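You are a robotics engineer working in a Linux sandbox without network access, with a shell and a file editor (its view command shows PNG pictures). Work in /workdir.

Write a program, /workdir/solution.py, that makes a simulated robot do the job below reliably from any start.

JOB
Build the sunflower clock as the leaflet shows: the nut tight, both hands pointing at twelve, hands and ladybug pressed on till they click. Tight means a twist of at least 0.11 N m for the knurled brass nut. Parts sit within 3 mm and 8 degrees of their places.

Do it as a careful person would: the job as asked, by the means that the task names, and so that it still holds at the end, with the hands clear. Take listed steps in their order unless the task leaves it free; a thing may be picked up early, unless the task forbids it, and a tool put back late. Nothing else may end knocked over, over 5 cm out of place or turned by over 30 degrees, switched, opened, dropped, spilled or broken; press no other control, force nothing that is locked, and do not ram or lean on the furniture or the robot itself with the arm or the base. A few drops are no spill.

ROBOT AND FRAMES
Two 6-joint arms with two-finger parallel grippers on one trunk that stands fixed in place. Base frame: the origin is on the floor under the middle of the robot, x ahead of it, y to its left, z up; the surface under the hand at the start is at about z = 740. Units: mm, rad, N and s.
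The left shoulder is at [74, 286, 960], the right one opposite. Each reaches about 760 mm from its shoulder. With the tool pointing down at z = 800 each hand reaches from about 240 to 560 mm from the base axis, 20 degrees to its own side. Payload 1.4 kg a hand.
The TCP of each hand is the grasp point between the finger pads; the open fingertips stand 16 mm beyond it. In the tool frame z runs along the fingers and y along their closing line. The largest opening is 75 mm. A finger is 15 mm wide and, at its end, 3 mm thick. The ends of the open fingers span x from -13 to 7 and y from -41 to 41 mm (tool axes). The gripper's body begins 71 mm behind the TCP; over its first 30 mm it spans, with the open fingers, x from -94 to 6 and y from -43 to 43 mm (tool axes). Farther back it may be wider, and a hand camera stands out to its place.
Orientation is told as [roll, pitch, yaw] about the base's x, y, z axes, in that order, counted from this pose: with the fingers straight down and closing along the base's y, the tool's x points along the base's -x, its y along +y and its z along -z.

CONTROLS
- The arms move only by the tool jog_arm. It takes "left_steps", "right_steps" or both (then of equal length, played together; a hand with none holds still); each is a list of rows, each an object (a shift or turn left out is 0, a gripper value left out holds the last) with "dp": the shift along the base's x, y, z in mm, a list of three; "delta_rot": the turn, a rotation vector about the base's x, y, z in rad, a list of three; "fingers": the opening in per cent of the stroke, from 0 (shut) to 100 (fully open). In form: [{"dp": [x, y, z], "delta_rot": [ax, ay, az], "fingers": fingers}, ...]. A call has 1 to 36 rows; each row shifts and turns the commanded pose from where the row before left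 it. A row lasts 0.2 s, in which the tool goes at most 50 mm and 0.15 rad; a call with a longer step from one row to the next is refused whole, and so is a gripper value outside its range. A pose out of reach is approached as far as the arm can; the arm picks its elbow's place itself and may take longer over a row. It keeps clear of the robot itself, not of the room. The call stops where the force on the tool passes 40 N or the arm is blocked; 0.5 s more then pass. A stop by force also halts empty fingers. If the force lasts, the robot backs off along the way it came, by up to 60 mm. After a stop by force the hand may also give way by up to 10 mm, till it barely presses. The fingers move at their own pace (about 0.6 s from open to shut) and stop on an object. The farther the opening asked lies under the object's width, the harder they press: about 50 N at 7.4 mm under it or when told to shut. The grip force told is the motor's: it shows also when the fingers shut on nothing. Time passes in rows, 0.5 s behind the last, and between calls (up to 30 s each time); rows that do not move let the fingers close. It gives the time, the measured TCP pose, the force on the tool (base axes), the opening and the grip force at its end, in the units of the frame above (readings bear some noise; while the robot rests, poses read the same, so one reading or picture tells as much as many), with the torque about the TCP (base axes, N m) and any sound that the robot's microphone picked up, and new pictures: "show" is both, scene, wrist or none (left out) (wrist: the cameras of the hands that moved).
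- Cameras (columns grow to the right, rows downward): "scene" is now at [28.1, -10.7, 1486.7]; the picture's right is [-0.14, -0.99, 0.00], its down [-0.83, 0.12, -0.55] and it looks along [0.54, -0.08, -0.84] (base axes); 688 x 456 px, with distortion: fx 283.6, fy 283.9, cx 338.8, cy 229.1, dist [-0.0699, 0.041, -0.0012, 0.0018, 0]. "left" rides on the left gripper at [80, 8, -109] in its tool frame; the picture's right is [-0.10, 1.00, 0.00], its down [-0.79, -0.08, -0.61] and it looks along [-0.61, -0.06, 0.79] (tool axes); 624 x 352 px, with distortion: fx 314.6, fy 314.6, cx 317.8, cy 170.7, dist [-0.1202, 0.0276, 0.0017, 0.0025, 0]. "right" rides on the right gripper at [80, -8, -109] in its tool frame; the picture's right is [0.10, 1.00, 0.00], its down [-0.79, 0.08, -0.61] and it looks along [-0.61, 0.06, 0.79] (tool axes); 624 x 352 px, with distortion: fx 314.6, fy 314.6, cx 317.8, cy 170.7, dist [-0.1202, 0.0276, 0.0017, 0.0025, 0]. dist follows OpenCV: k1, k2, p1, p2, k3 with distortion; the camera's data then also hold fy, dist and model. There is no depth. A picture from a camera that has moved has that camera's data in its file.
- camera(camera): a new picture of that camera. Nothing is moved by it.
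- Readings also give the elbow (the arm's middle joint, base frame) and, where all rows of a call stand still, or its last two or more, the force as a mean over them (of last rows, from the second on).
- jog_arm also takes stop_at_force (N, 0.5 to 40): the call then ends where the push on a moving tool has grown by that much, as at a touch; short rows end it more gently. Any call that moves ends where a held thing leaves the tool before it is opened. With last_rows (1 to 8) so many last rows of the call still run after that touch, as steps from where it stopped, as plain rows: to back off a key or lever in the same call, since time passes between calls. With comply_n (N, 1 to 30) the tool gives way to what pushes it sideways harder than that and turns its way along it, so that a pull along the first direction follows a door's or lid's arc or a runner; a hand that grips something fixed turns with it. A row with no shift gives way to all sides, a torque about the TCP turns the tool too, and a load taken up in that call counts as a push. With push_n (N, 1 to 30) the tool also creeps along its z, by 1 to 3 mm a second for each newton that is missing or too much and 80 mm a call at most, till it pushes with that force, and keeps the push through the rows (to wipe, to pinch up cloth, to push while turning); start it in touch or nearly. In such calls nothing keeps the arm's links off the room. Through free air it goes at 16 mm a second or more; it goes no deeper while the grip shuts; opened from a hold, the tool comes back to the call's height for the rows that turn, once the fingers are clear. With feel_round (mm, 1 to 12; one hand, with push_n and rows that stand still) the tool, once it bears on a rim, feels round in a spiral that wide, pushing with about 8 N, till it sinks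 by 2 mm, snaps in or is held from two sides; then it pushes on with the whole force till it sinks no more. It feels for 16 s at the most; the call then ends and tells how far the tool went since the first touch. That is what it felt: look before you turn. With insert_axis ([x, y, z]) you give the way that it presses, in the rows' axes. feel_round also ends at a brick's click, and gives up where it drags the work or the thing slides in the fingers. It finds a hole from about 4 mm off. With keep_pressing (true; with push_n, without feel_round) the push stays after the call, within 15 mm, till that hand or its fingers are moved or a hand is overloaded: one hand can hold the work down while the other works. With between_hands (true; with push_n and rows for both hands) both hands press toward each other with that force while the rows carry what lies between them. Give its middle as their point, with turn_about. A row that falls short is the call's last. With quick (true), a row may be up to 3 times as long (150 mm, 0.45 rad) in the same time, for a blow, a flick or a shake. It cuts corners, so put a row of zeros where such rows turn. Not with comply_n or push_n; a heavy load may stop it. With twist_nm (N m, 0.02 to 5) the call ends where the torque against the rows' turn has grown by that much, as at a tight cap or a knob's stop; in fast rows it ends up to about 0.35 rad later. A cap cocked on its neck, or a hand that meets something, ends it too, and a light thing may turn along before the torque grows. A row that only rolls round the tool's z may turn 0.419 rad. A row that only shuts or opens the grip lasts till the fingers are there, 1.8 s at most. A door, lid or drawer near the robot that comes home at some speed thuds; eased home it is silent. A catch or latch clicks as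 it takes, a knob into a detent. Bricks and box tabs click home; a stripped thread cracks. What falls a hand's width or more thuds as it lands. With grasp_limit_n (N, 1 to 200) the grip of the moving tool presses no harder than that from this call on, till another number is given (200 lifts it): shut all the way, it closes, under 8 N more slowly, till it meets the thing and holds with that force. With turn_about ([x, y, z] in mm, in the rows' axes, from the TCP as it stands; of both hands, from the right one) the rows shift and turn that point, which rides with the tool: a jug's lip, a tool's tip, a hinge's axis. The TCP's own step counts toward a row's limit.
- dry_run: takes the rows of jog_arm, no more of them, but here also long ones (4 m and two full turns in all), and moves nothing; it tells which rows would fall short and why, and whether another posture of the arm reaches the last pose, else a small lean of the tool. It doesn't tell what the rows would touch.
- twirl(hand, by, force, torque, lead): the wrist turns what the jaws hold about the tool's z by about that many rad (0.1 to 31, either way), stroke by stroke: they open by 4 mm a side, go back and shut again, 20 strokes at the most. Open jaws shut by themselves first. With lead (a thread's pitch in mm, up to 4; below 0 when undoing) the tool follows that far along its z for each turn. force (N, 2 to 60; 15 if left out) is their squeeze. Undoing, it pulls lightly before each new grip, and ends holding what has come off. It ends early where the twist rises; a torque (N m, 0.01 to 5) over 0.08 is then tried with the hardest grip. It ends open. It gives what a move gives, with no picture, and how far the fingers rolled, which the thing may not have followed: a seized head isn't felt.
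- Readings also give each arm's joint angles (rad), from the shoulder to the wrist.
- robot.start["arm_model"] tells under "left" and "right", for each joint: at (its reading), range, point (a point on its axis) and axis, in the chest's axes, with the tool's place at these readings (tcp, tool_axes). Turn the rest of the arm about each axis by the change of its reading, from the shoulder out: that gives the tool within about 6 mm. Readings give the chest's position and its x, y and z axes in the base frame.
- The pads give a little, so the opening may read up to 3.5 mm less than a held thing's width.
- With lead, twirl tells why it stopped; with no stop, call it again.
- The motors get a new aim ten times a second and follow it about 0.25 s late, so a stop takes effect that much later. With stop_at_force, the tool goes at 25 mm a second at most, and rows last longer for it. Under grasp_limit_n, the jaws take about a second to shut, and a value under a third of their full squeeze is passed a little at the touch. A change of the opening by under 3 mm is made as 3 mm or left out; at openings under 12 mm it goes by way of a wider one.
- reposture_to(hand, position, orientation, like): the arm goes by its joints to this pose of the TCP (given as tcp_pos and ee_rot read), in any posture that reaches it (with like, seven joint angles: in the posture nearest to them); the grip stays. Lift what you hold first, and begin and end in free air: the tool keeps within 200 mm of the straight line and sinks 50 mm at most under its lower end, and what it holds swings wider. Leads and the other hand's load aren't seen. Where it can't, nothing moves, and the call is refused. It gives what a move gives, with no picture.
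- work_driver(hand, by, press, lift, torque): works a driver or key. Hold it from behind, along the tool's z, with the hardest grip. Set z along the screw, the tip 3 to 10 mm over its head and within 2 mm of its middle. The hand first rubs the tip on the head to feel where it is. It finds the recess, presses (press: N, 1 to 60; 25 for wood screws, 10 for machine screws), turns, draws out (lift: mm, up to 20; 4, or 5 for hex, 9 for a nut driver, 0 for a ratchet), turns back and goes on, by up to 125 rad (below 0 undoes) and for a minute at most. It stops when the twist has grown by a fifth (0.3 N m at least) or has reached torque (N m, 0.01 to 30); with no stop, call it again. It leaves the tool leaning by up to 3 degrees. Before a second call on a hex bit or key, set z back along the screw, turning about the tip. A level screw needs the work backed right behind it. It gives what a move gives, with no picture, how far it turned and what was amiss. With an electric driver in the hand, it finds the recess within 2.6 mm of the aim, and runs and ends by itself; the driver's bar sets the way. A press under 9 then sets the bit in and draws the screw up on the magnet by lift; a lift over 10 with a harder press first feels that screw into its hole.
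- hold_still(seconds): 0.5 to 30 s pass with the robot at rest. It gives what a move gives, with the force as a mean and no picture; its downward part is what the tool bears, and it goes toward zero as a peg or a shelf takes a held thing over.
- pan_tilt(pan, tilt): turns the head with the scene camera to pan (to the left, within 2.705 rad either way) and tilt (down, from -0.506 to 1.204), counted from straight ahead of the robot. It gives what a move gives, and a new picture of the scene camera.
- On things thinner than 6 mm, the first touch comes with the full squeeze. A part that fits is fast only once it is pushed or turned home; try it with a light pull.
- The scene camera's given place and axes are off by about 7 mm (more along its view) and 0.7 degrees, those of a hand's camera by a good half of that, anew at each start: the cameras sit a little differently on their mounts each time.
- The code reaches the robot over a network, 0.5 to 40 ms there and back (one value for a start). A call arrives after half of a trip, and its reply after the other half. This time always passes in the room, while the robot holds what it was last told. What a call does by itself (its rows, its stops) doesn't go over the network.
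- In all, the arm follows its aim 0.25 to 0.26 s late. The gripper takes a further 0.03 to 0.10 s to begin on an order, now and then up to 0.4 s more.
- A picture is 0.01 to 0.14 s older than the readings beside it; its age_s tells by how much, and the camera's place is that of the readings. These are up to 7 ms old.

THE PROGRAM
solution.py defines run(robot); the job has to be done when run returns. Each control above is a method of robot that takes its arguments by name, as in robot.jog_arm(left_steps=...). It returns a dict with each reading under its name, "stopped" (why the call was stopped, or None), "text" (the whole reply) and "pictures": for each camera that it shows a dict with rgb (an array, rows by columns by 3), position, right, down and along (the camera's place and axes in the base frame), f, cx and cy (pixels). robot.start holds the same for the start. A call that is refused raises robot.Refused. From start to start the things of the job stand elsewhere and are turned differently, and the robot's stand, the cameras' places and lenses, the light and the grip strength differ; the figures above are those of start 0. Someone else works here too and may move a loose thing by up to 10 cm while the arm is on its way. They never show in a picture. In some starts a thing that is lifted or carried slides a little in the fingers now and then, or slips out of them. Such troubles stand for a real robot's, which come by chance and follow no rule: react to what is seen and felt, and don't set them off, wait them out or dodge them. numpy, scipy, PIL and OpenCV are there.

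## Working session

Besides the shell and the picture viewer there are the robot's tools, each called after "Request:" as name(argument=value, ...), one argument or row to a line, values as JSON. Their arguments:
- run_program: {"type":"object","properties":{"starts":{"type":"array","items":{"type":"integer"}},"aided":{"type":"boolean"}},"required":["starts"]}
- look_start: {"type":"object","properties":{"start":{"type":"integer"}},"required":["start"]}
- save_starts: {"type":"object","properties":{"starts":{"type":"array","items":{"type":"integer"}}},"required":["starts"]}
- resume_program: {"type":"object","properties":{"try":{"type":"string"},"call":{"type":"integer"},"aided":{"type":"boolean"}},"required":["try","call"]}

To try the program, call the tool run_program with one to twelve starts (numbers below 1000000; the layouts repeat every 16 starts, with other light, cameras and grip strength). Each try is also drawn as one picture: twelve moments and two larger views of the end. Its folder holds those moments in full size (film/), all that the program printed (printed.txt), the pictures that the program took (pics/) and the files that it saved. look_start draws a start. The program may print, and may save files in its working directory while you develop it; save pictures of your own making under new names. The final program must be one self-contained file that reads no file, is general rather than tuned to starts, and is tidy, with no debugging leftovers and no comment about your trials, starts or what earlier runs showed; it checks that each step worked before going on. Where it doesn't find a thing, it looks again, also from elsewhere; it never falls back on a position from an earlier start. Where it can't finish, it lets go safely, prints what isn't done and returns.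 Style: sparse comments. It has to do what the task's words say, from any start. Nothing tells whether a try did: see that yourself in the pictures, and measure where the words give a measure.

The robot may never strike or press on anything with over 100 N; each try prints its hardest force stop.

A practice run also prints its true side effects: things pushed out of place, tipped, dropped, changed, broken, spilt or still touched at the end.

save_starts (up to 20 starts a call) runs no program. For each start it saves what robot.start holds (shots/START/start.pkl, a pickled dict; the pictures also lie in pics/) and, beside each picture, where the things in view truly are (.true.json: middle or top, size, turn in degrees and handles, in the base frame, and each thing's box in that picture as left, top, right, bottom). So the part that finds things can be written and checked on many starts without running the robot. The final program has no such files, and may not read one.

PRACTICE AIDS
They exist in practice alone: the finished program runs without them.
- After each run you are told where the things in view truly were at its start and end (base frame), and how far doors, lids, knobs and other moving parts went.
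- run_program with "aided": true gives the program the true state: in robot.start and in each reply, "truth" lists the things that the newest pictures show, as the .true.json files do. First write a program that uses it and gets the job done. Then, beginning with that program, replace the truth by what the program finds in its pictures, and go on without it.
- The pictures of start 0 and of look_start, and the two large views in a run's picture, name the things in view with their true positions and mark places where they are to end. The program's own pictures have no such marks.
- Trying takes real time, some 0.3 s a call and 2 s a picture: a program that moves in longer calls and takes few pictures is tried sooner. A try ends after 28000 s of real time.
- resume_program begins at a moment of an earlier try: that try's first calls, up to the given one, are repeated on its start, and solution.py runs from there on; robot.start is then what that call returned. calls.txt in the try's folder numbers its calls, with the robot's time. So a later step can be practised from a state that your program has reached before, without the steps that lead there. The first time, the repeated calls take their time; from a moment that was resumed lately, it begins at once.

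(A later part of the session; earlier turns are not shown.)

View /workdir/view/s.png

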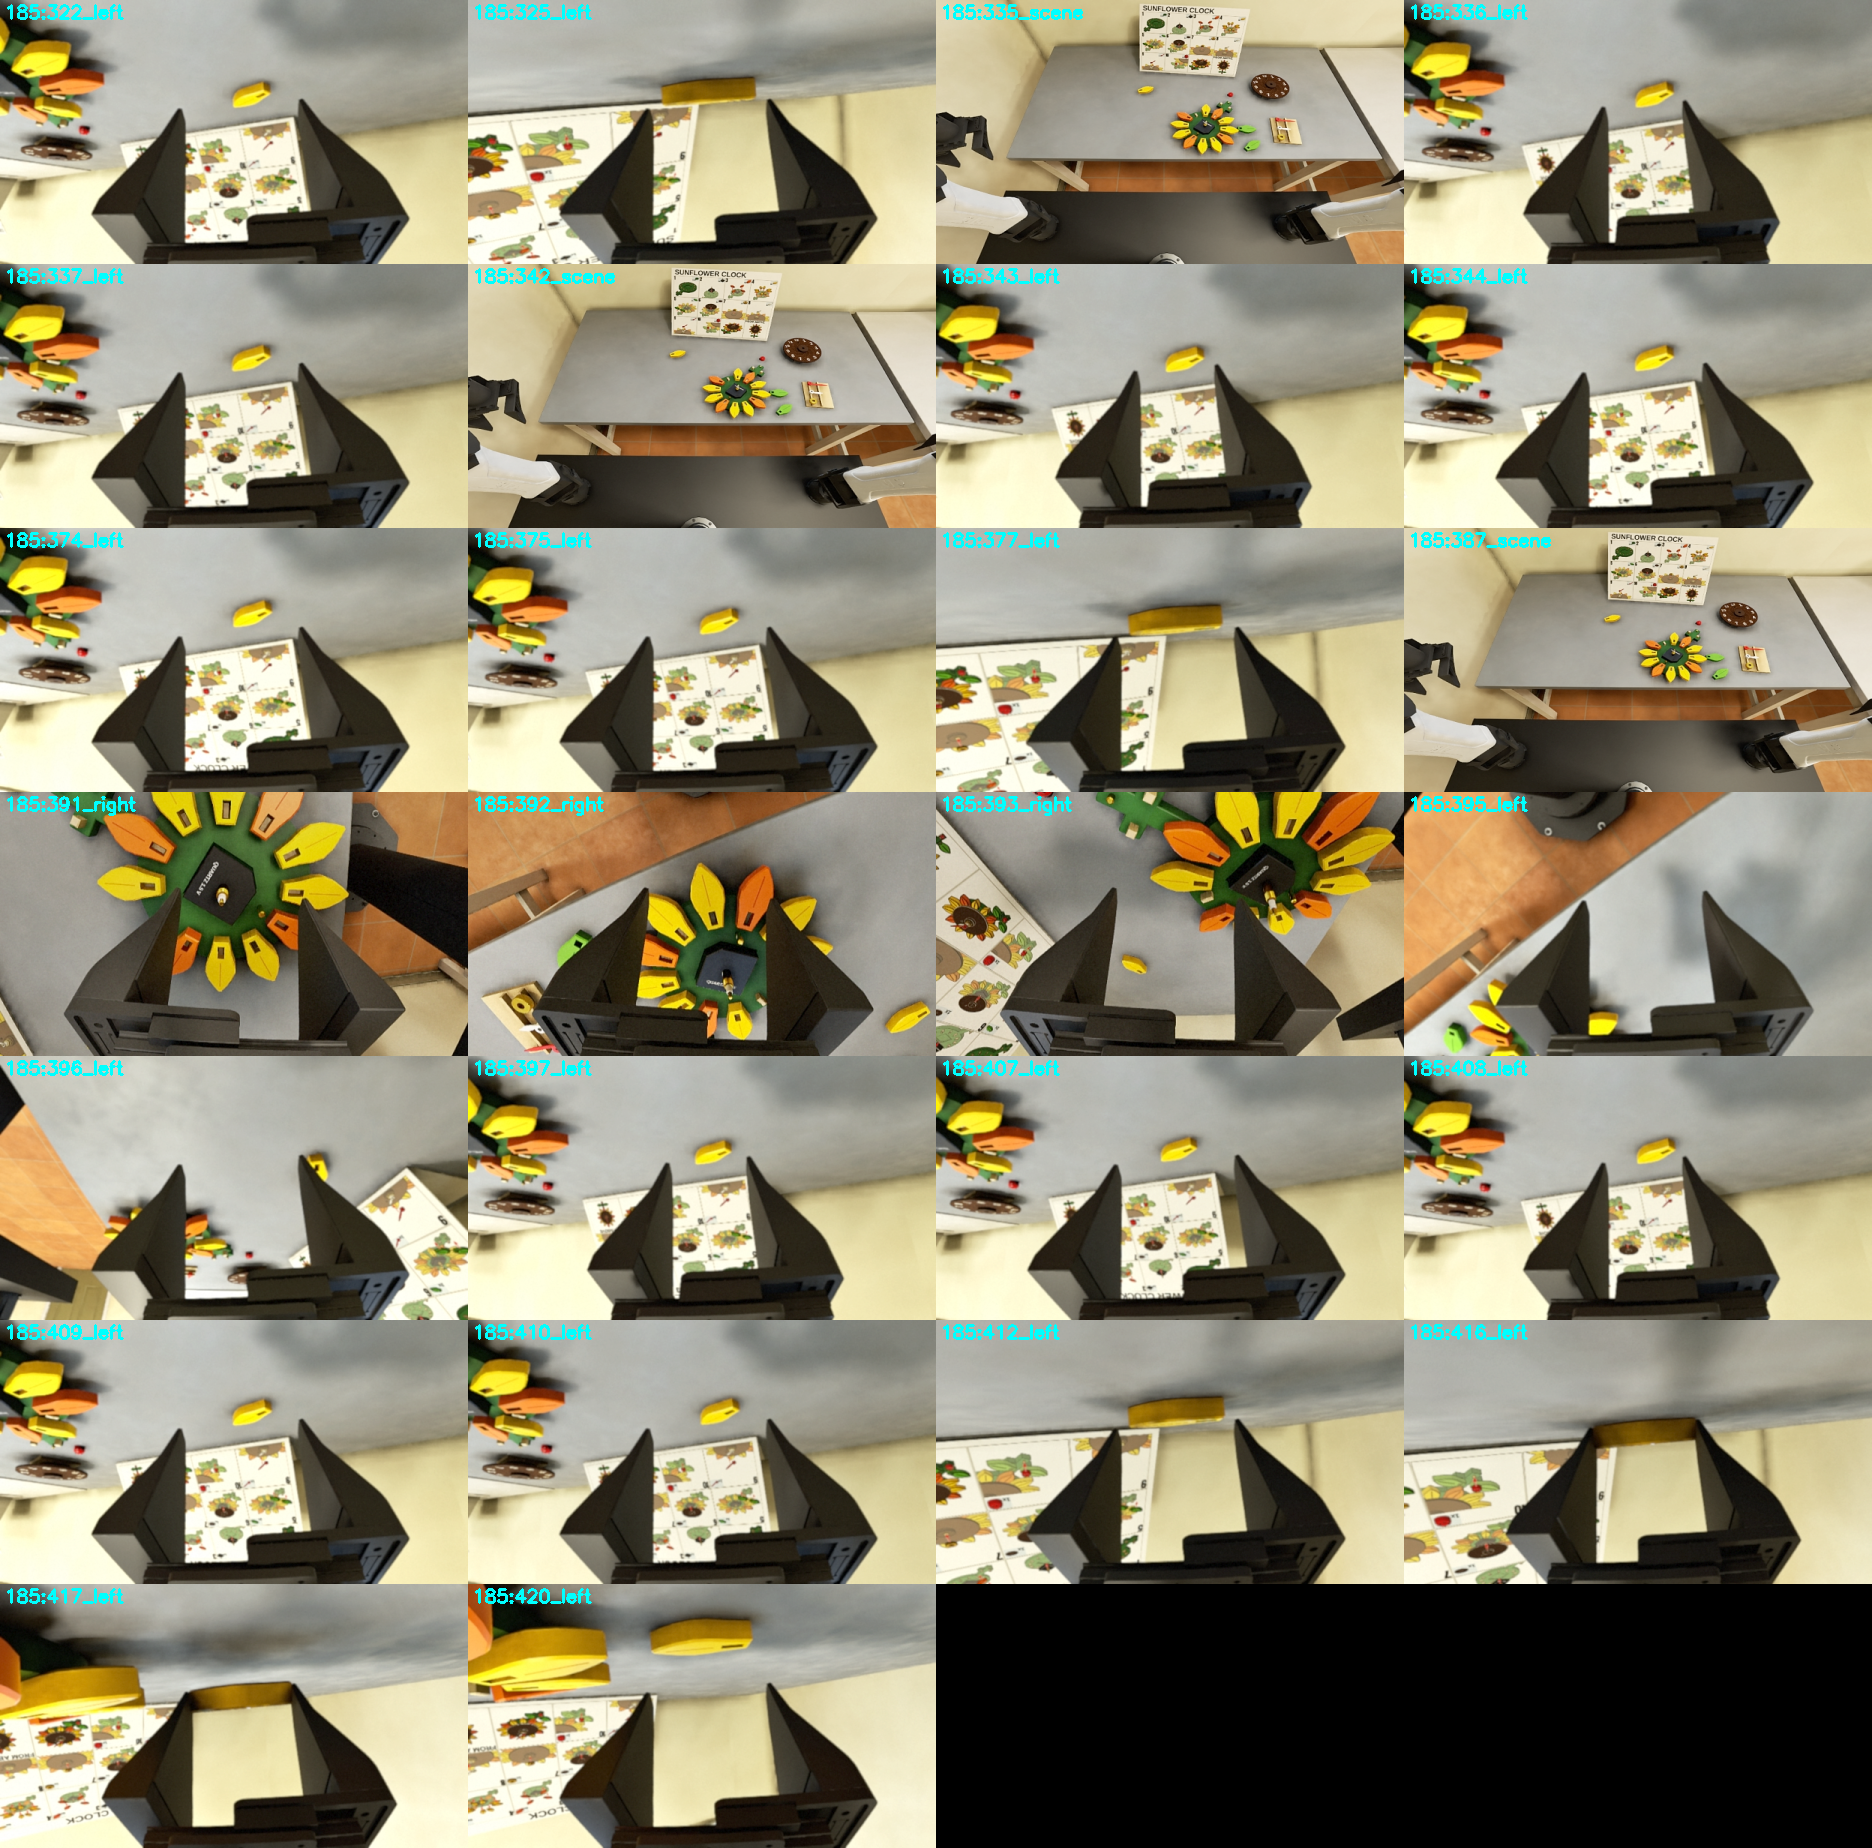

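```bash
cd /workdir && grep -n "Trying again\|can't be brought\|don't get down\|isn't where it was\|TRIES\|range(" solution.py | head -90; ls src; cat build.sh
```

```text
87:    a = np.arange(n) * 2 * math.pi / n
199:            for k in range(len(shape.colours)):
250:        self.edge = np.repeat(np.arange(len(a)), count)
251:        self.t = np.concatenate([(np.arange(n) + 0.5) / n for n in count])[:, None]
318:    s = np.arange(-reach - 3, reach + 3.01, 0.5)
329:    n = np.arange(len(uv))
339:    window = k[:, None] + np.arange(-4, 5)
462:    pegs = [turned(rect(-7, 7, -3, 3) + [PEG_RING, 0], k * math.pi / 6) for k in range(12)]
533:    "orange petal": [petal_seat(h) for h in range(12) if h % 3 == 0],
534:    "yellow petal": [petal_seat(h) for h in range(12) if h % 3],
563:ANY = tuple(k * math.pi / 6 for k in range(12))
588:    x, y = np.meshgrid(np.arange(box[0], box[1], mm), np.arange(box[2], box[3], mm))
634:    for yaw in np.arange(count) * 2 * math.pi / count:
657:    for hour in range(1, 13):
666:    a, r = np.meshgrid(np.arange(360) * math.pi / 180, np.arange(52.0, 75.0))
676:    rolled = [np.roll(model, k, 1) * known for k in range(360)]
689:    shifts = np.array(list(itertools.product(np.arange(-2, 2.1, 0.25), repeat=2)))
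690:    turns, scores = np.arange(-span, span, 0.015), []
922:            for left in range(n, 0, -1):
930:        for k in range(0, len(rows), 36):
951:        return [self.toward(pose(A[:3, 3] + shift * s, rot(turn * s) @ A[:3, :3])) for s in np.arange(1, n + 1) / max(n, 1)]
959:        for s in np.arange(1, n + 1) / n:
983:        for _ in range(3):
990:        for _ in range(5):
1072:        for z in np.r_[np.arange(min(A[2, 3], T[2, 3]), 900, 10), 900]:
1189:        grid = list(itertools.product(yaws, pitches, range(255, 450, 45)))
1202:                options = [self.explain(arm, seen, start, doubt, split) for split in range(len(seen) + 1)]
1276:            self.lose(target, "the %s isn't where it was")
1328:    return [flat(*(A + (B - A) * s)[:3, 3], heading(A) + turn * s) for s in np.arange(1, n + 1) / n]
1378:        yaws = arm.bearing(seat[:3, 3]) + np.arange(-2.2, 2.21, 0.1)
1389:        x, y = np.meshgrid(np.arange(250, 620, 20.0), np.arange(-560, 500, 20.0))
1489:                 for x in range(-140, 61, 20) for y in range(-120, 121, 20) for a in (0, 0.4, -0.4, 0.9, -0.9, 1.5, -1.5)]
1521:        for n in range(5):
1527:            raise Trouble("the fingers don't get down to their place")
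1624:            raise Trouble("the clock isn't where it was")
1637:        for _ in range(3):
1647:        for _ in range(3):
1653:            raise Trouble("the %s can't be brought to its seat as it is held" % kind)
1679:        for _ in range(3):
1700:        spots = np.array(list(itertools.product(np.arange(-3, 3.1, 0.25), repeat=2)))
1703:        for _ in range(5 if kind == "nut" else 12):
1737:            turns = np.r_[np.arange(0, swing, 0.015), np.arange(swing, -swing, -0.015), np.arange(-swing, 0, 0.03), 0]
1828:        for _ in range(2):
1982:            self.lose(thing, "the %s can't be brought to its seat")
2024:        shifts = [ray / ray[2] * (TABLE + h - P[:, 2].min()) for h in range(75)]
2106:                print("Trying again: %s." % trouble)
10_geom.py
20_vision.py
25_hand.py
30_parts.py
35_find.py
40_kin.py
45_arm.py
50_bench.py
60_plan.py
70_hands.py
80_job.py
#!/bin/sh
# usage: build.sh [dev file to append]; without one, the final program
cd /workdir
if [ -n "$1" ]; then cat src/[0-9]*.py $1 > solution.py; else cat src/[0-9]*.py | grep -v '#D$' > solution.py; fi
```

```bash
cd /workdir && sed -n '1320,1620p' solution.py
```

```text
    """Whether a part can't be lifted without one of the things."""
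    P = apply(T, shape.points[::3])
    return gap(np.vstack([P + UP * h for h in (14, 22)]), [(s, U) for s, U in things if s in KINDS]) < -0.5


def between(A, B, n):
    """Level poses from A to B, A left out."""
    turn = wrap(heading(B) - heading(A))
    return [flat(*(A + (B - A) * s)[:3, 3], heading(A) + turn * s) for s in np.arange(1, n + 1) / n]


class Planner(Bench):
    """A way is (arm, pitch, yaw): the tool's lean about its closing line, and its heading on the part."""

    def rate(self, kind, T, way, things, lift=50, push=2.0):
        """How well a way serves for the part at the pose T; None if it doesn't."""
        arm, pitch, yaw = way
        U, width = T @ hold(kind, pitch, yaw), HOLDS[kind][yaw][2]
        slack = arm.slack(U, width + 16, push)
        if slack > 0.012:
            slack = min(slack, arm.slack(raised(U, lift)), arm.slack(stand_off(U), width + 16))
        if slack <= 0.012:
            return None
        points = arm.points(width + 8)
        if apply(U, points[-18:])[:, 2].min() < TABLE + 2.5:
            return None
        room = min(gap(apply(V, points), things) for V in (U, stand_off(U, 20)))
        if room < 0.5:
            return None
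        awkward = 0.1 * (width > 60) + 0.2 * self.failures[kind, way]
        if kind in SNAPS:
            awkward += abs(math.sin(yaw)) * (0.1 if yaw in ALONG else 0.8)
            awkward += 0.5 * (push > 10 and arm.slack(pose((-7, 0, -3)) @ U, width, push) < 0)
        return 6 * min(slack - 0.07, 0) + 0.04 * min(room - 5, 0) - 0.5 * pitch ** 2 - 0.1 * abs(pitch) - awkward

    def ways(self, kind):
        return list(itertools.product(self.arms, PITCHES, HOLDS[kind]))

    def takes(self, thing, T, ways=None):
        things = [(s, U) for s, U in self.obstacles(thing) if norm((U - T)[:2, 3]) < s.radius + 200]
        if covered(thing.shape, T, things):
            return {}
        rated = ((way, self.rate(thing.kind, T, way, things)) for way in ways or self.ways(thing.kind))
        return {way: score for way, score in rated if score is not None}

    def puts(self, kind, seat, clock, things):
        if kind == "nut":
            spans = {(arm, pitch): np.ptp(self.stroke(arm, pitch, clock)) for arm in self.arms for pitch in PITCHES}
            return {way: 0.15 * min(spans[way[:2]] - 2.5, 0) - 2 * way[1] ** 2 for way in self.ways(kind) if spans[way[:2]] > 0.5}
        lift, push = LEDGES[kind][0] - seat[2, 3] + 25, PRESSES[-1] if kind in SNAPS else 7
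        firm = [way for way in self.ways(kind) if kind not in SNAPS or way[2] in ALONG]
        rated = ((way, self.rate(kind, clock @ seat, way, things, lift, push)) for way in firm)
        hiding = 4.0 if kind == "dial" else 1.5
        return {way: score - hiding * way[1] ** 2 - max(0, way[1]) for way, score in rated if score is not None}

    def stroke(self, arm, pitch, clock):
        """The widest span of headings through which the arm can turn the nut."""
        seat, G = levelled(clock, TABLE) @ SEATS["nut"][0], hold("nut", pitch, 0)
        yaws = arm.bearing(seat[:3, 3]) + np.arange(-2.2, 2.21, 0.1)
        free = [all(arm.slack(flat(*seat[:3, 3], a) @ raised(G, h)) > 0.035 for h in (0, 35)) for a in yaws]
        spans = [[a for a, _ in group] for ok, group in itertools.groupby(zip(yaws, free), lambda pair: pair[1]) if ok]
        widest = max(spans, key=len, default=[0])
        return widest[0], widest[-1]

    def finished(self, clock):
        return [(s, clock @ T) for s, T in self.built + [(SHAPES[k], T) for k in BRINKS for T in self.open[k]]]

    def places(self, thing, shunned=()):
        """Points of the table that have room for the thing's middle, the nearest to the clock first."""
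        x, y = np.meshgrid(np.arange(250, 620, 20.0), np.arange(-560, 500, 20.0))
        P, size = np.c_[x.ravel(), y.ravel()], thing.shape.bound
        taken = self.obstacles(thing) + self.finished(self.clock) + list(shunned)
        room = np.minimum(apart(P, taken) - 8, -beyond(P, self.ground))
        order = np.argsort(np.hypot(*(P - [380, self.clock[1, 3]]).T) - 4 * np.minimum(room, size + 22))
        return [P[k] for k in order if room[k] > size + 4]

    def relay(self, thing, takes, puts, shunned=()):
        """The score of a way and a pose on the table to bring the thing to, from where one of the puts can take it."""
        options, ideal = [], 1.3 * max(takes.values()) + max(puts.values())
        for n, place in enumerate(self.places(thing, shunned)[:150]):
            if len({k for *_, k in options}) > 5 and max(options, key=lambda option: option[0])[0] > ideal - 0.01 * n:
                break
            for yaw in ANY:
                T = flat(*place, TABLE, yaw) @ pose(-thing.shape.middle * [1, 1, 0])
                there = self.takes(thing, T, foremost(takes))
                onward = self.takes(thing, T, foremost(puts)) if there else None
                if onward:
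                    way = max(there, key=lambda w: there[w] + takes[w])
                    score = 0.3 * there[way] + takes[way] + max(onward[w] + puts[w] for w in onward) - 0.002 * n
                    options.append((score, way, T, n))
        return max(options, key=lambda option: option[0], default=(-9, None, None, 0))[:3]

    def plan(self, kind):
        """The next move for this kind: the thing, a seat, a way to take it, and a pose on the table if it goes by one."""
        things, seats = [t for t in self.loose if t.kind == kind], self.open[kind]
        if not things:
            raise Trouble("no %s is to be seen" % kind)
        takes = [self.takes(t, t.T) for t in things]
        puts = [self.puts(kind, s, self.clock, self.obstacles()) for s in seats]
        direct = [[max(((a[w] + b[w], w) for w in a if w in b), key=lambda pair: pair[0], default=(-9, None))
                   for b in puts] for a in takes]
        relayed = np.add.outer(*([max(a.values(), default=-3) for a in rated] for rated in (takes, puts))) - DETOUR
        worth = np.maximum(relayed, [[score for score, _ in row] for row in direct])

        def urge(pair):
            i, j = pair
            way = direct[i][j][1] if worth[i, j] > relayed[i, j] else max(takes[i], key=takes[i].get, default=None)
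            return worth[i, j] + (way is not None and 0.6 * (not way[0].parked))

        i, j = max(zip(*linear_sum_assignment(-worth)), key=urge)
        score, way = direct[i][j]
        if takes[i] and puts[j] and score < relayed[i, j]:
            other, carry, T = self.relay(things[i], takes[i], puts[j])
            if other - DETOUR > score:
                return things[i], seats[j], carry, T
        return things[i], seats[j], way, None

    def strain(self, clock):
        """How far beyond easy reach the open seats would lie."""
        total = 0.0
        for kind, seats in self.open.items():
            arms = self.arms
            if kind in ON_RACK:
                arms = [min(arms, key=lambda arm: norm(self.rack[:3, 3] - arm.chain.base))]
            for seat in seats:
                p = apply(clock @ seat, SHAPES[kind].middle * (kind not in ON_RACK))
                reach = min(norm((p - arm.chain.base)[:2]) for arm in arms)
                total += (max(0, reach - (440 if kind in ON_RACK else 490), 3 * (285 - p[0])) / 50) ** 2
        return total

    def shut_out(self, thing, by):
        """The ways to take a thing that there would be without these obstacles."""
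        rest = [(s, T) for s, T in self.obstacles(thing) if not any(s is other and np.array_equal(T, U) for other, U in by)]
        ways = [] if covered(thing.shape, thing.T, rest) else self.ways(thing.kind)
        return [way for way in ways if self.rate(thing.kind, thing.T, way, rest) is not None]

    def frees(self, thing, ways, things):
        free = any(self.rate(thing.kind, thing.T, way, things) is not None for way in ways)
        return free and not covered(thing.shape, thing.T, things)

    def aside(self, things, shunned):
        """One of these loose things, a way to take it and a pose to bring it to, clear of the shunned; or None."""
        for thing in things:
            if takes := self.takes(thing, thing.T):
                _, way, T = self.relay(thing, takes, takes, shunned)
                if way:
                    return thing, way, T
        return None

    def clearing(self, blocked):
        """The move aside of a loose thing that is in the way to the blocked one; or None."""
        near = [t for t in self.loose if t is not blocked and not t.racked and norm(t.middle - blocked.middle) < 200]
        hindering = [[t for t in near if not self.frees(blocked, [way], [(t.shape, t.T)])]
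                     for way in self.shut_out(blocked, [(t.shape, t.T) for t in near])]
        return self.aside(min(hindering, key=len, default=[]), [(ELBOW_ROOM, pose(blocked.middle))])

    def better_place(self, blocked=None):
        """A way to take the clock by its movement, a pose to slide it to and the loose things in its path; or None.

        There its open seats are nearer, or it is out of the way to the blocked thing."""
        ways = self.shut_out(blocked, self.obstacles()[:len(self.built)]) if blocked else None
        clock, seat = levelled(self.clock, TABLE), SEATS["movement"][0]
        mine = [(s, T) for s, T in self.built if s is not SHAPES["movement"]]
        others = self.obstacles()[len(self.built):]
        light = [t for t in self.loose if t.kind != "dial" and not t.racked and self.takes(t, t.T)]
        fixed = [(s, T) for s, T in others if not any(T is t.T for t in light)]
        now, then = (np.vstack([apply(T, s.points[s.points[:, 2] < 0.1][::3]) for s, T in parts])
                     for parts in (mine, self.finished(HERE)))
        goals = [flat(*(clock[:3, 3] + [x, y, 0]), heading(clock) + a)
                 for x in range(-140, 61, 20) for y in range(-120, 121, 20) for a in (0, 0.4, -0.4, 0.9, -0.9, 1.5, -1.5)]
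        costs = [self.strain(T) + norm((T - clock)[:2, 3]) / 100 + abs(wrap(heading(T) - heading(clock))) for T in goals]
        here = self.puts("movement", seat, clock, [(s, clock @ T) for s, T in mine] + others)
        most, best = self.strain(clock) + 8 if ways else 0.7 * self.strain(clock) - 0.5, None
        for k in np.argsort(costs):
            if costs[k] >= most or beyond(apply(goals[k], now), self.ground).max() > 3:
                continue
            if ways and not self.frees(blocked, ways, [(s, goals[k] @ T) for s, T in self.built]):
                continue
            path = between(clock, goals[k], 6)
            swept = np.vstack([apply(T, now) for T in path] + [apply(goals[k], then)])
            hit = [t for t in light if apart(swept, [(t.shape, t.T)]).min() < 10]
            if costs[k] + 1.5 * len(hit) < most and apart(swept, fixed).min() > min(10, apart(apply(clock, now), fixed).min()):
                for way in sorted(here, key=here.get, reverse=True):
                    if all(self.rate("movement", T @ seat, way, others) is not None for T in path[1::2]):
                        most, best = costs[k] + 1.5 * len(hit), (way, goals[k], hit)
                        break
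        return best


# ---------------------------------------------------------------- handling parts

class Hands(Planner):
    """The part in hand is held, and H is its pose in the tool's frame."""

    def opening(self, arm, U, width, things):
        """The widest opening that keeps the fingers well clear at the pose U."""
        rooms = {w: min(4, gap(apply(U, arm.points(w)), things)) for w in np.minimum(75, width + np.array([16, 12, 8]))}
        return float(max(rooms, key=rooms.get))

    def close_in(self, arm, U):
        """Brings the open fingers to their place; they may end too low rather than too high."""
        for n in range(5):
            arm.line(U, step=10)
            miss = (arm.T - U)[:3, 3]
            if -1.5 - n < miss[2] < 1.5 and norm(miss[:2]) < 2.7 + 0.4 * n:
                return
        if miss[2] > 2.2 or norm(miss) > 4.5:
            raise Trouble("the fingers don't get down to their place")

    def take(self, thing, way):
        """Grips the thing; gives False if it lies otherwise than planned."""
        arm, pitch, yaw = self.way = way
        G, width, planned = hold(thing.kind, pitch, yaw), HOLDS[thing.kind][yaw][2], thing.T
        lookout = self.vantage(arm, thing.middle, [0]) if pitch < -0.6 else None
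        self.travel(arm, stand_off(planned @ G) if lookout is None else lookout, min(75, width + 16), show=True)
        self.rescan(arm.view(), thing)
        self.replans += 1
        moved, turn = untwist(inv(planned @ G) @ thing.T @ G), 0.3 * self.replans
        if norm(moved[:3]) > 22 or norm(moved[3:]) > turn or not self.takes(thing, thing.T, [way]):
            return False
        opening = self.opening(arm, thing.T @ G, width, self.obstacles(thing))
        if lookout is not None:
            self.travel(arm, raised(stand_off(thing.T @ G, 22), 25))
        arm.line(stand_off(thing.T @ G, 22), step=25 if lookout is None else 8, opening=opening, show=True)
        found = self.pin_down(arm.view(), thing, thing.T)
        if found.good(0.35, 10):
            change, thing.T = abs(heading(inv(thing.T) @ found.T)), found.T
            if change > turn or change > 0.15 and not self.takes(thing, thing.T, [way]):
                return False
        elif found.total >= 10:
            self.lose(thing, "the %s isn't under the fingers")
        self.replans = 0
        self.close_in(arm, thing.T @ G)
        H = inv(arm.T) @ thing.T
        H[1, 3] -= (H @ G)[1, 3]
        arm.grip(0, show=True)
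        if abs(arm.width - width + 1) > 3.5:
            self.lose(thing, "the fingers missed the %s")
        self.loose.remove(thing)
        self.held, self.H, thing.racked = thing, H, False
        self.presses, self.regripped = 0, False
        found = self.in_hand(arm, arm.view(), (6, 4, 3, 2, 2), [2, 1, 0.3, 0.015, 0.015, 0.08])
        if found.good(0.35, 12):
            self.H = inv(arm.T) @ found.T
        return True

    def in_hand(self, arm, view, reaches, sigma, shape=None, tipped=0.0):
        """Fits the held part; sigma is about the pinch, with y along the closing line."""
        x, z, _ = HOLDS[self.held.kind][self.way[2]]
        pinch = flat(x, 0, z + 3, self.way[2])
        T = arm.T @ self.H @ pinch @ pose(R=about(1, tipped)) @ inv(pinch)
        return self.pin_down(view, self.held, T, (0,), reaches, sigma, pinch, shape)

    def has_slipped(self, arm):
        return arm.width < HOLDS[self.held.kind][self.way[2]][2] - 6

    def let_go(self, arm, lift=40):
        """Opens, rises and looks."""
        width = HOLDS[self.held.kind][self.way[2]][2] if self.held else arm.width
        near = [(s, T) for s, T in self.obstacles() if gap(apply(arm.T, arm.points(width + 3)), [(s, T)]) > 0.5]
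        self.held = None
        arm.grip(self.opening(arm, arm.T, width, near))
        arm.line(raised(arm.T, lift), show=True)

    def put_down(self, arm, T):
        thing = self.held
        self.travel(arm, raised(T, 22) @ inv(self.H), show=True)
        self.check_grip(arm, arm.view())
        path = arm.straight(arm.T, T @ inv(self.H), 8)
        self.touch(arm, path + path[-1:], 1.5)
        thing.T = levelled(arm.T @ self.H, T[2, 3])
        self.loose.append(thing)
        self.let_go(arm)
        self.rescan(arm.view(), thing)

    def touch(self, arm, path, push, **options):
        """Follows a path that may end in contact, with a push at its end."""
        why = arm.follow(path, free=False, push=np.r_[np.zeros(len(path)), push / 2, push][2:], **options)
        if why:
            raise Trouble("the %s arm was stopped: %s" % (arm.side, why))

    def check_grip(self, arm, view):
        """Takes note if the part has slid in the fingers."""
        if self.has_slipped(arm):
            raise Trouble("the %s has slipped out" % self.held.kind)
        T, P = arm.T @ self.H, self.held.shape.points
        P, shape = P[view.within(view.project(apply(T, P)))], NUT_TOP if self.held.kind == "nut" else None
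        large = self.held.kind in BRINKS
        found = self.in_hand(arm, view, (6, 4, 3, 2, 2), [1.5 + large, 0.7, 1 + 1.5 * large, 0.015, 0.03, 0.06], shape)
        if not found.good(0.85, 15):
            wide = [self.in_hand(arm, view, (16, 12, 8, 5, 3, 2, 2), [5, 0.7, 4, 0.015, 0.15, 0.15], shape)]
            tips = (0.2, -0.2) + (0.5, -0.5) * int(found.share < 0.45)
            wide += [self.in_hand(arm, view, (8, 5, 3, 2, 2), [1.5, 0.7, 1, 0.015, 0.1, 0.06], shape, a) for a in tips]
            found = max([found] + wide, key=lambda f: f.share + 0.15 * (f is found))
        shift = np.linalg.norm(view.project(apply(found.T, P)) - view.project(apply(T, P)), axis=1).mean()
        if found.good(0.5, 15) and shift > 1.5 or large and found.good(0.6, 25):
            self.H = inv(arm.T) @ found.T

    def regard(self, arm, far=False, others=()):
        """Brings the clock and the part in hand up to date with the newest picture."""
        view = arm.view()
```

```bash
cd /workdir && sed -n '1880,2129p' solution.py
```

```text
        def now():
            return (low + high) / 2 + wrap(heading(arm.T @ inv(G)) - (low + high) / 2)

        while self.screwed < most:
            back = arm.straight(arm.T, at(now(), 10), 10) + path(now(), high, 0.14, 10) + [arm.chain.ik(at(high, 9))]
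            arm.glide(back, opening=42, show=True)
            self.regard(arm)
            self.close_in(arm, at(high))
            arm.grip(0)
            if abs(arm.width - 24.7) > 3.5:
                break
            while now() - low > 0.25 and self.screwed < most:
                start = now()
                if careful:
                    arm.follow(path(start, start - 0.15, 0.04) + [arm.chain.ik(at(start - 0.15))] * 2, free=False, push=8.0)
                    down, held_back = self.screwed > 0.9 * THREAD_LENGTH, start - now() < 0.116
                    if down and held_back and self.is_tight(arm, np.median(idle)):
                        arm.bear(at(now()), 0, rows=2)
                        return self.let_go(arm)
                    careful = careful - 1 if self.twist_on(arm) - np.median(idle) < TIGHT else 3
                elif arm.follow(path(start, low, 0.14), free=False, push=4.0, twist_nm=0.14):
                    careful = 3
                else:
                    careful = 3 * (self.twist_on(arm) - np.median(idle) > TIGHT)
                    idle.append(self.twist_on(arm))
                self.screwed += max(0.1, start - now())
            arm.bear(at(now()), 0, rows=1)
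            arm.grip(42)
        self.threaded, self.lost = False, apply(self.clock, seat[:3, 3])
        raise Trouble("the nut doesn't take the thread")


# ---------------------------------------------------------------- the job

class Job(Hands):
    def __init__(self, robot):
        super().__init__(robot)
        self.slides = self.replans = self.presses = 0
        self.inspected = self.regripped = False
        self.way = self.placed = None

    def nearest(self, p):
        return min(self.arms, key=lambda arm: norm((p - arm.chain.base)[:2]) + 100 * (arm is not self.working))

    def ready(self, arm):
        """Whether the arm was calibrated already; it is afterwards."""
        return arm.calibrated or bool(self.calibrate(arm))

    def hard_to_reach(self, kind, seat):
        return max(self.puts(kind, seat, self.clock, self.obstacles()).values(), default=-9) < -0.5

    def look_over(self):
        """Inspects the petals and leaves from two sides before the dial covers them."""
        arm = self.nearest(self.clock[:3, 3])
        self.ready(arm)
        for side in (1, -1):
            if (T := self.vantage(arm, apply(self.clock, (0, 0, DECK)), (0.8 * side, 0.4 * side, 0))) is not None:
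                self.travel(arm, T, 75, show=True)
                self.inspect(self.regard(arm, far=True))
        self.inspected = not any(self.open[kind] for kind in BRINKS)

    def tighten(self):
        puts = self.puts("nut", None, self.clock, [])
        if not puts:
            raise Trouble("the nut is out of reach")
        arm, pitch, _ = max(puts, key=lambda way: puts[way] + 0.2 * (way[0] is self.working))
        if self.ready(arm):
            low, high = self.stroke(arm, pitch, self.clock)
            if arm.parked or norm((arm.T - self.clock)[:2, 3]) > 25:
                self.travel(arm, flat(*apply(self.clock, (0, 0, 95)), (low + high) / 2) @ hold("nut", pitch, 0), 42, True)
                self.regard(arm, far=True)
            self.screw(arm, pitch)
            self.tick_off("nut", *self.open["nut"] * 2)

    def advance(self, kind):
        """One move toward having a part of this kind in its seat."""
        if kind == "nut" and self.threaded:
            return self.tighten()
        thing, seat, way, T = self.plan(kind)
        blocked, aside = None if self.takes(thing, thing.T) else thing, None
        # The clock can be slid by its movement, till the dial covers that.
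        movable = self.slides < 4 and not self.open["movement"] and self.open["dial"]
        if movable and (blocked or kind == "dial" or self.hard_to_reach(kind, seat)) and (better := self.better_place(blocked)):
            carry, goal, hit = better
            aside = self.aside(hit, [part for U in between(self.clock, goal, 6) for part in self.finished(U)])
            if not hit:
                if self.ready(carry[0]):
                    self.slides += 1
                    self.slide(carry, goal)
                return
        if kind == "dial" and not self.inspected:
            return self.look_over()
        if blocked and not aside:
            aside = self.clearing(thing)
        if kind in BRINKS and not aside:
            under = [t for t in self.loose if t is not thing and not t.racked
                     and apart(apply(t.T, t.shape.points), [(thing.shape, self.clock @ seat)]).min() < 1]
            aside = self.aside(under, [])
        if aside:
            thing, way, T = aside
        if way is None:
            self.lose(thing, "the %s can't be brought to its seat")
        arm, self.placed = way[0], None
        if self.ready(arm) and self.take(thing, way):
            if T is not None:
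                self.put_down(arm, T)
            elif kind == "nut":
                low, high = self.stroke(arm, way[1], self.clock)
                yaw = np.clip(arm.bearing(self.clock[:3, 3]), low + 0.2, high - 0.2) - way[2]
                self.insert(arm, seat @ flat(0, 0, 0, yaw - heading(self.clock)), THREAD_START - seat[2, 3])
                self.threaded, self.screwed = True, 0.0
                self.let_go(arm, 20)
            else:
                self.install(arm, seat)

    def withdraw(self):
        """Lifts the working hand out of whatever it is in."""
        arm = self.working
        if self.held and self.has_slipped(arm):
            self.lost, self.held = apply(arm.T @ self.H, self.held.shape.middle), None
        if not arm.parked:
            arm.bear(arm.T, 0, rows=1)
            if not self.held:
                arm.grip(arm.width + 10)
            arm.follow(arm.straight(arm.T, raised(arm.T, max(20, 840 - arm.T[2, 3]))), free=False)

    def lay_aside(self):
        """Puts the held part down on a free spot."""
        thing, arm = self.held, self.working
        poses = (flat(*place, TABLE, yaw) @ pose(-thing.shape.middle * [1, 1, 0]) for place in self.places(thing) for yaw in ANY)
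        if thing.kind == "dial" and STAND in self.fixtures:
            poses = itertools.chain(poses, (self.fixtures[STAND] @ flat(0, 0, DIAL_STAND, yaw) for yaw in ANY))
        for T in poses:
            U = T @ inv(self.H)
            reached = min(arm.slack(V, 75) for V in (U, raised(U, 40))) > 0.02
            if reached and gap(apply(U, arm.points(arm.width + 10)), self.obstacles()) > 1:
                return self.put_down(arm, T)
        raise Trouble("there is no room to put the %s down" % thing.kind)

    def rests(self, view, thing, T):
        """The poses along the line of sight through T at which the thing would lie on something."""
        P, things = apply(T, thing.shape.points[::2]), self.obstacles()
        ray = apply(T, thing.shape.middle) - view.T[:3, 3]
        shifts = [ray / ray[2] * (TABLE + h - P[:, 2].min()) for h in range(75)]
        free = [False] + [gap(P + shift, things) > -0.5 for shift in shifts]
        return [pose(shift) @ T for shift, below, here in zip(shifts, free, free[1:]) if here and not below]

    def pick_out(self, view, kind, site):
        """Looks in a picture for a stray part near the site, wherever it has come to rest."""
        thing, turns, fits = Thing(kind, HERE), TURNS.get(kind, (0,)), []
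        for rough in spot(view, [(thing.shape, HERE)], TABLE + 15, around(pose(site), 140), 6, bare=False, least=0.35):
            for T in self.rests(view, thing, rough):
                if self.is_new(Thing(kind, T)):
                    fits.append(self.pin_down(view, thing, T, turns, (14, 10, 7, 5, 3, 2, 2), [6, 6, 2, 0.2, 0.2, 0.3]))
        for found in sorted(fits, key=lambda f: -f.share)[:3]:
            for T in sorted(self.rests(view, thing, found.T), key=lambda T: norm((T - found.T)[:3, 3]))[:1]:
                if lean(T) < 0.12 and T[2, 3] < TABLE + 6:
                    T = levelled(T, TABLE)
                again = self.pin_down(view, thing, T)
                thing.T = again.T
                if again.good(0.5, 14) and self.is_new(thing):
                    return self.loose.append(thing)

    def check_seats(self, view, kind):
        """Takes note of a missing part that sits in a seat after all."""
        for seat in self.open[kind]:
            T = self.seated(view, kind, seat) if self.missing(kind) else None
            if T is None:
                continue
            if kind == "nut":
                self.threaded = True
            elif kind in SNAPS and self.placed != kind:
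                self.loose.append(Thing(kind, raised(self.clock @ T, 2)))
            else:
                self.tick_off(kind, seat, T)

    def hunt(self, kind):
        """Looks for a missing part with the hands' cameras: where it was last, on the clock, then all over."""
        sweep = [np.array([x, y, TABLE]) for y in (-130, 130, -380, 380, -600) for x in (350, 570)]
        for n, site in enumerate([self.lost] * 3 * (self.lost is not None) + [self.clock[:3, 3]] + sweep):
            site, arm = np.r_[site[:2], TABLE + 15], self.nearest(site)
            self.ready(arm)
            if (T := self.vantage(arm, site, np.roll([0, 1.0, -1.0], n))) is not None:
                self.travel(arm, T, 75, show=True)
                view = arm.view()
                clock = self.clock_in(view, [6, 6, 3, 0.015, 0.015, 0.05], (16, 12, 8, 5, 3, 2, 2))
                if clock is not None:
                    self.clock = clock
                    self.check_seats(view, kind)
                if self.missing(kind):
                    self.pick_out(view, kind, site)
            if not self.missing(kind):
                return
        raise Trouble("the %s is not to be found" % kind)

    def recover(self, kind):
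        self.withdraw()
        self.survey()
        self.inspected = False
        if self.held:
            self.lay_aside()
        elif self.missing(kind) and (self.lost is not None or all(t.kind != kind for t in self.loose)):
            self.hunt(kind)
        self.lost = None

    def work(self):
        moves, troubles, upset = dict.fromkeys(SEATS, 0), dict.fromkeys(SEATS, 0), False
        while kind := next((kind for kind in SEATS if self.open[kind]), None):
            moves[kind] += 1
            if moves[kind] > 18 + 6 * len(SEATS[kind]):
                raise Trouble("the %s doesn't get done" % kind)
            try:
                if not any(arm.calibrated for arm in self.arms):
                    self.survey()
                    self.calibrate(self.nearest(self.clock[:3, 3]))
                elif upset:
                    self.recover(kind)
                else:
                    self.advance(kind)
                upset = False
            except Trouble as trouble:
                troubles[kind], upset = troubles[kind] + 1, True
                self.failures[kind, self.way] += 1
                if troubles[kind] > 7 + len(SEATS[kind]):
                    raise
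                print("Trying again: %s." % trouble)

    def stand_down(self):
        """Leaves the hands empty and clear of the work."""
        with contextlib.suppress(Trouble):
            if any(self.open.values()):
                self.withdraw()
            if self.held:
                self.lay_aside()
        for arm in self.arms:
            with contextlib.suppress(Trouble):
                self.park(arm)


def run(robot):
    job = Job(robot)
    try:
        job.work()
    except Trouble as trouble:
        print("Not done: %s (%s)." % (", ".join(kind for kind in SEATS if job.open[kind]), trouble))
    job.stand_down()
    for shape, T in job.built:
        if KINDS[shape] in SNAPS and abs(heading(T)) > math.radians(8):
            print("Not done: the %s is on, but %.0f degrees off twelve." % (KINDS[shape], abs(math.degrees(heading(T)))))
```

```bash
cd /workdir && python -c "import ast;ast.parse(open('solution.py').read());print('parses')"; grep -nE "^(import|from) " solution.py; grep -nE "[^_.a-z]open\(|imread|imwrite|np\.load|np\.save|pickle|truth|#D" solution.py; ls -l --time-style=full-iso solution.py; ls -ld --time-style=full-iso runs/049_start160* runs/050_start217*; grep -l "Not done" runs/049_*/printed.txt runs/050_*/printed.txt; echo "retries:"; grep -c "Trying again" runs/049_*/printed.txt runs/050_*/printed.txt | grep -v ":0"
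```

```text
parses
1:import cmath
2:import collections
3:import contextlib
4:import functools
5:import itertools
6:import math
8:import cv2
9:import numpy as np
10:from scipy.optimize import least_squares, linear_sum_assignment
11:from scipy.spatial import ConvexHull
12:from scipy.spatial.transform import Rotation
-rw-r--r-- 1 agent agent 106354 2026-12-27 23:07:36.143732010 +0000 solution.py
drwxr-xr-x 4 agent agent 4096 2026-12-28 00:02:56.947582876 +0000 runs/049_start160
drwxr-xr-x 4 agent agent 4096 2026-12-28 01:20:39.287373496 +0000 runs/050_start217
retries:
runs/049_start163/printed.txt:1
runs/049_start167/printed.txt:3
runs/049_start170/printed.txt:1
runs/049_start171/printed.txt:3
runs/049_start173/printed.txt:2
runs/050_start183/printed.txt:1
runs/050_start185/printed.txt:7
runs/050_start191/printed.txt:1
```

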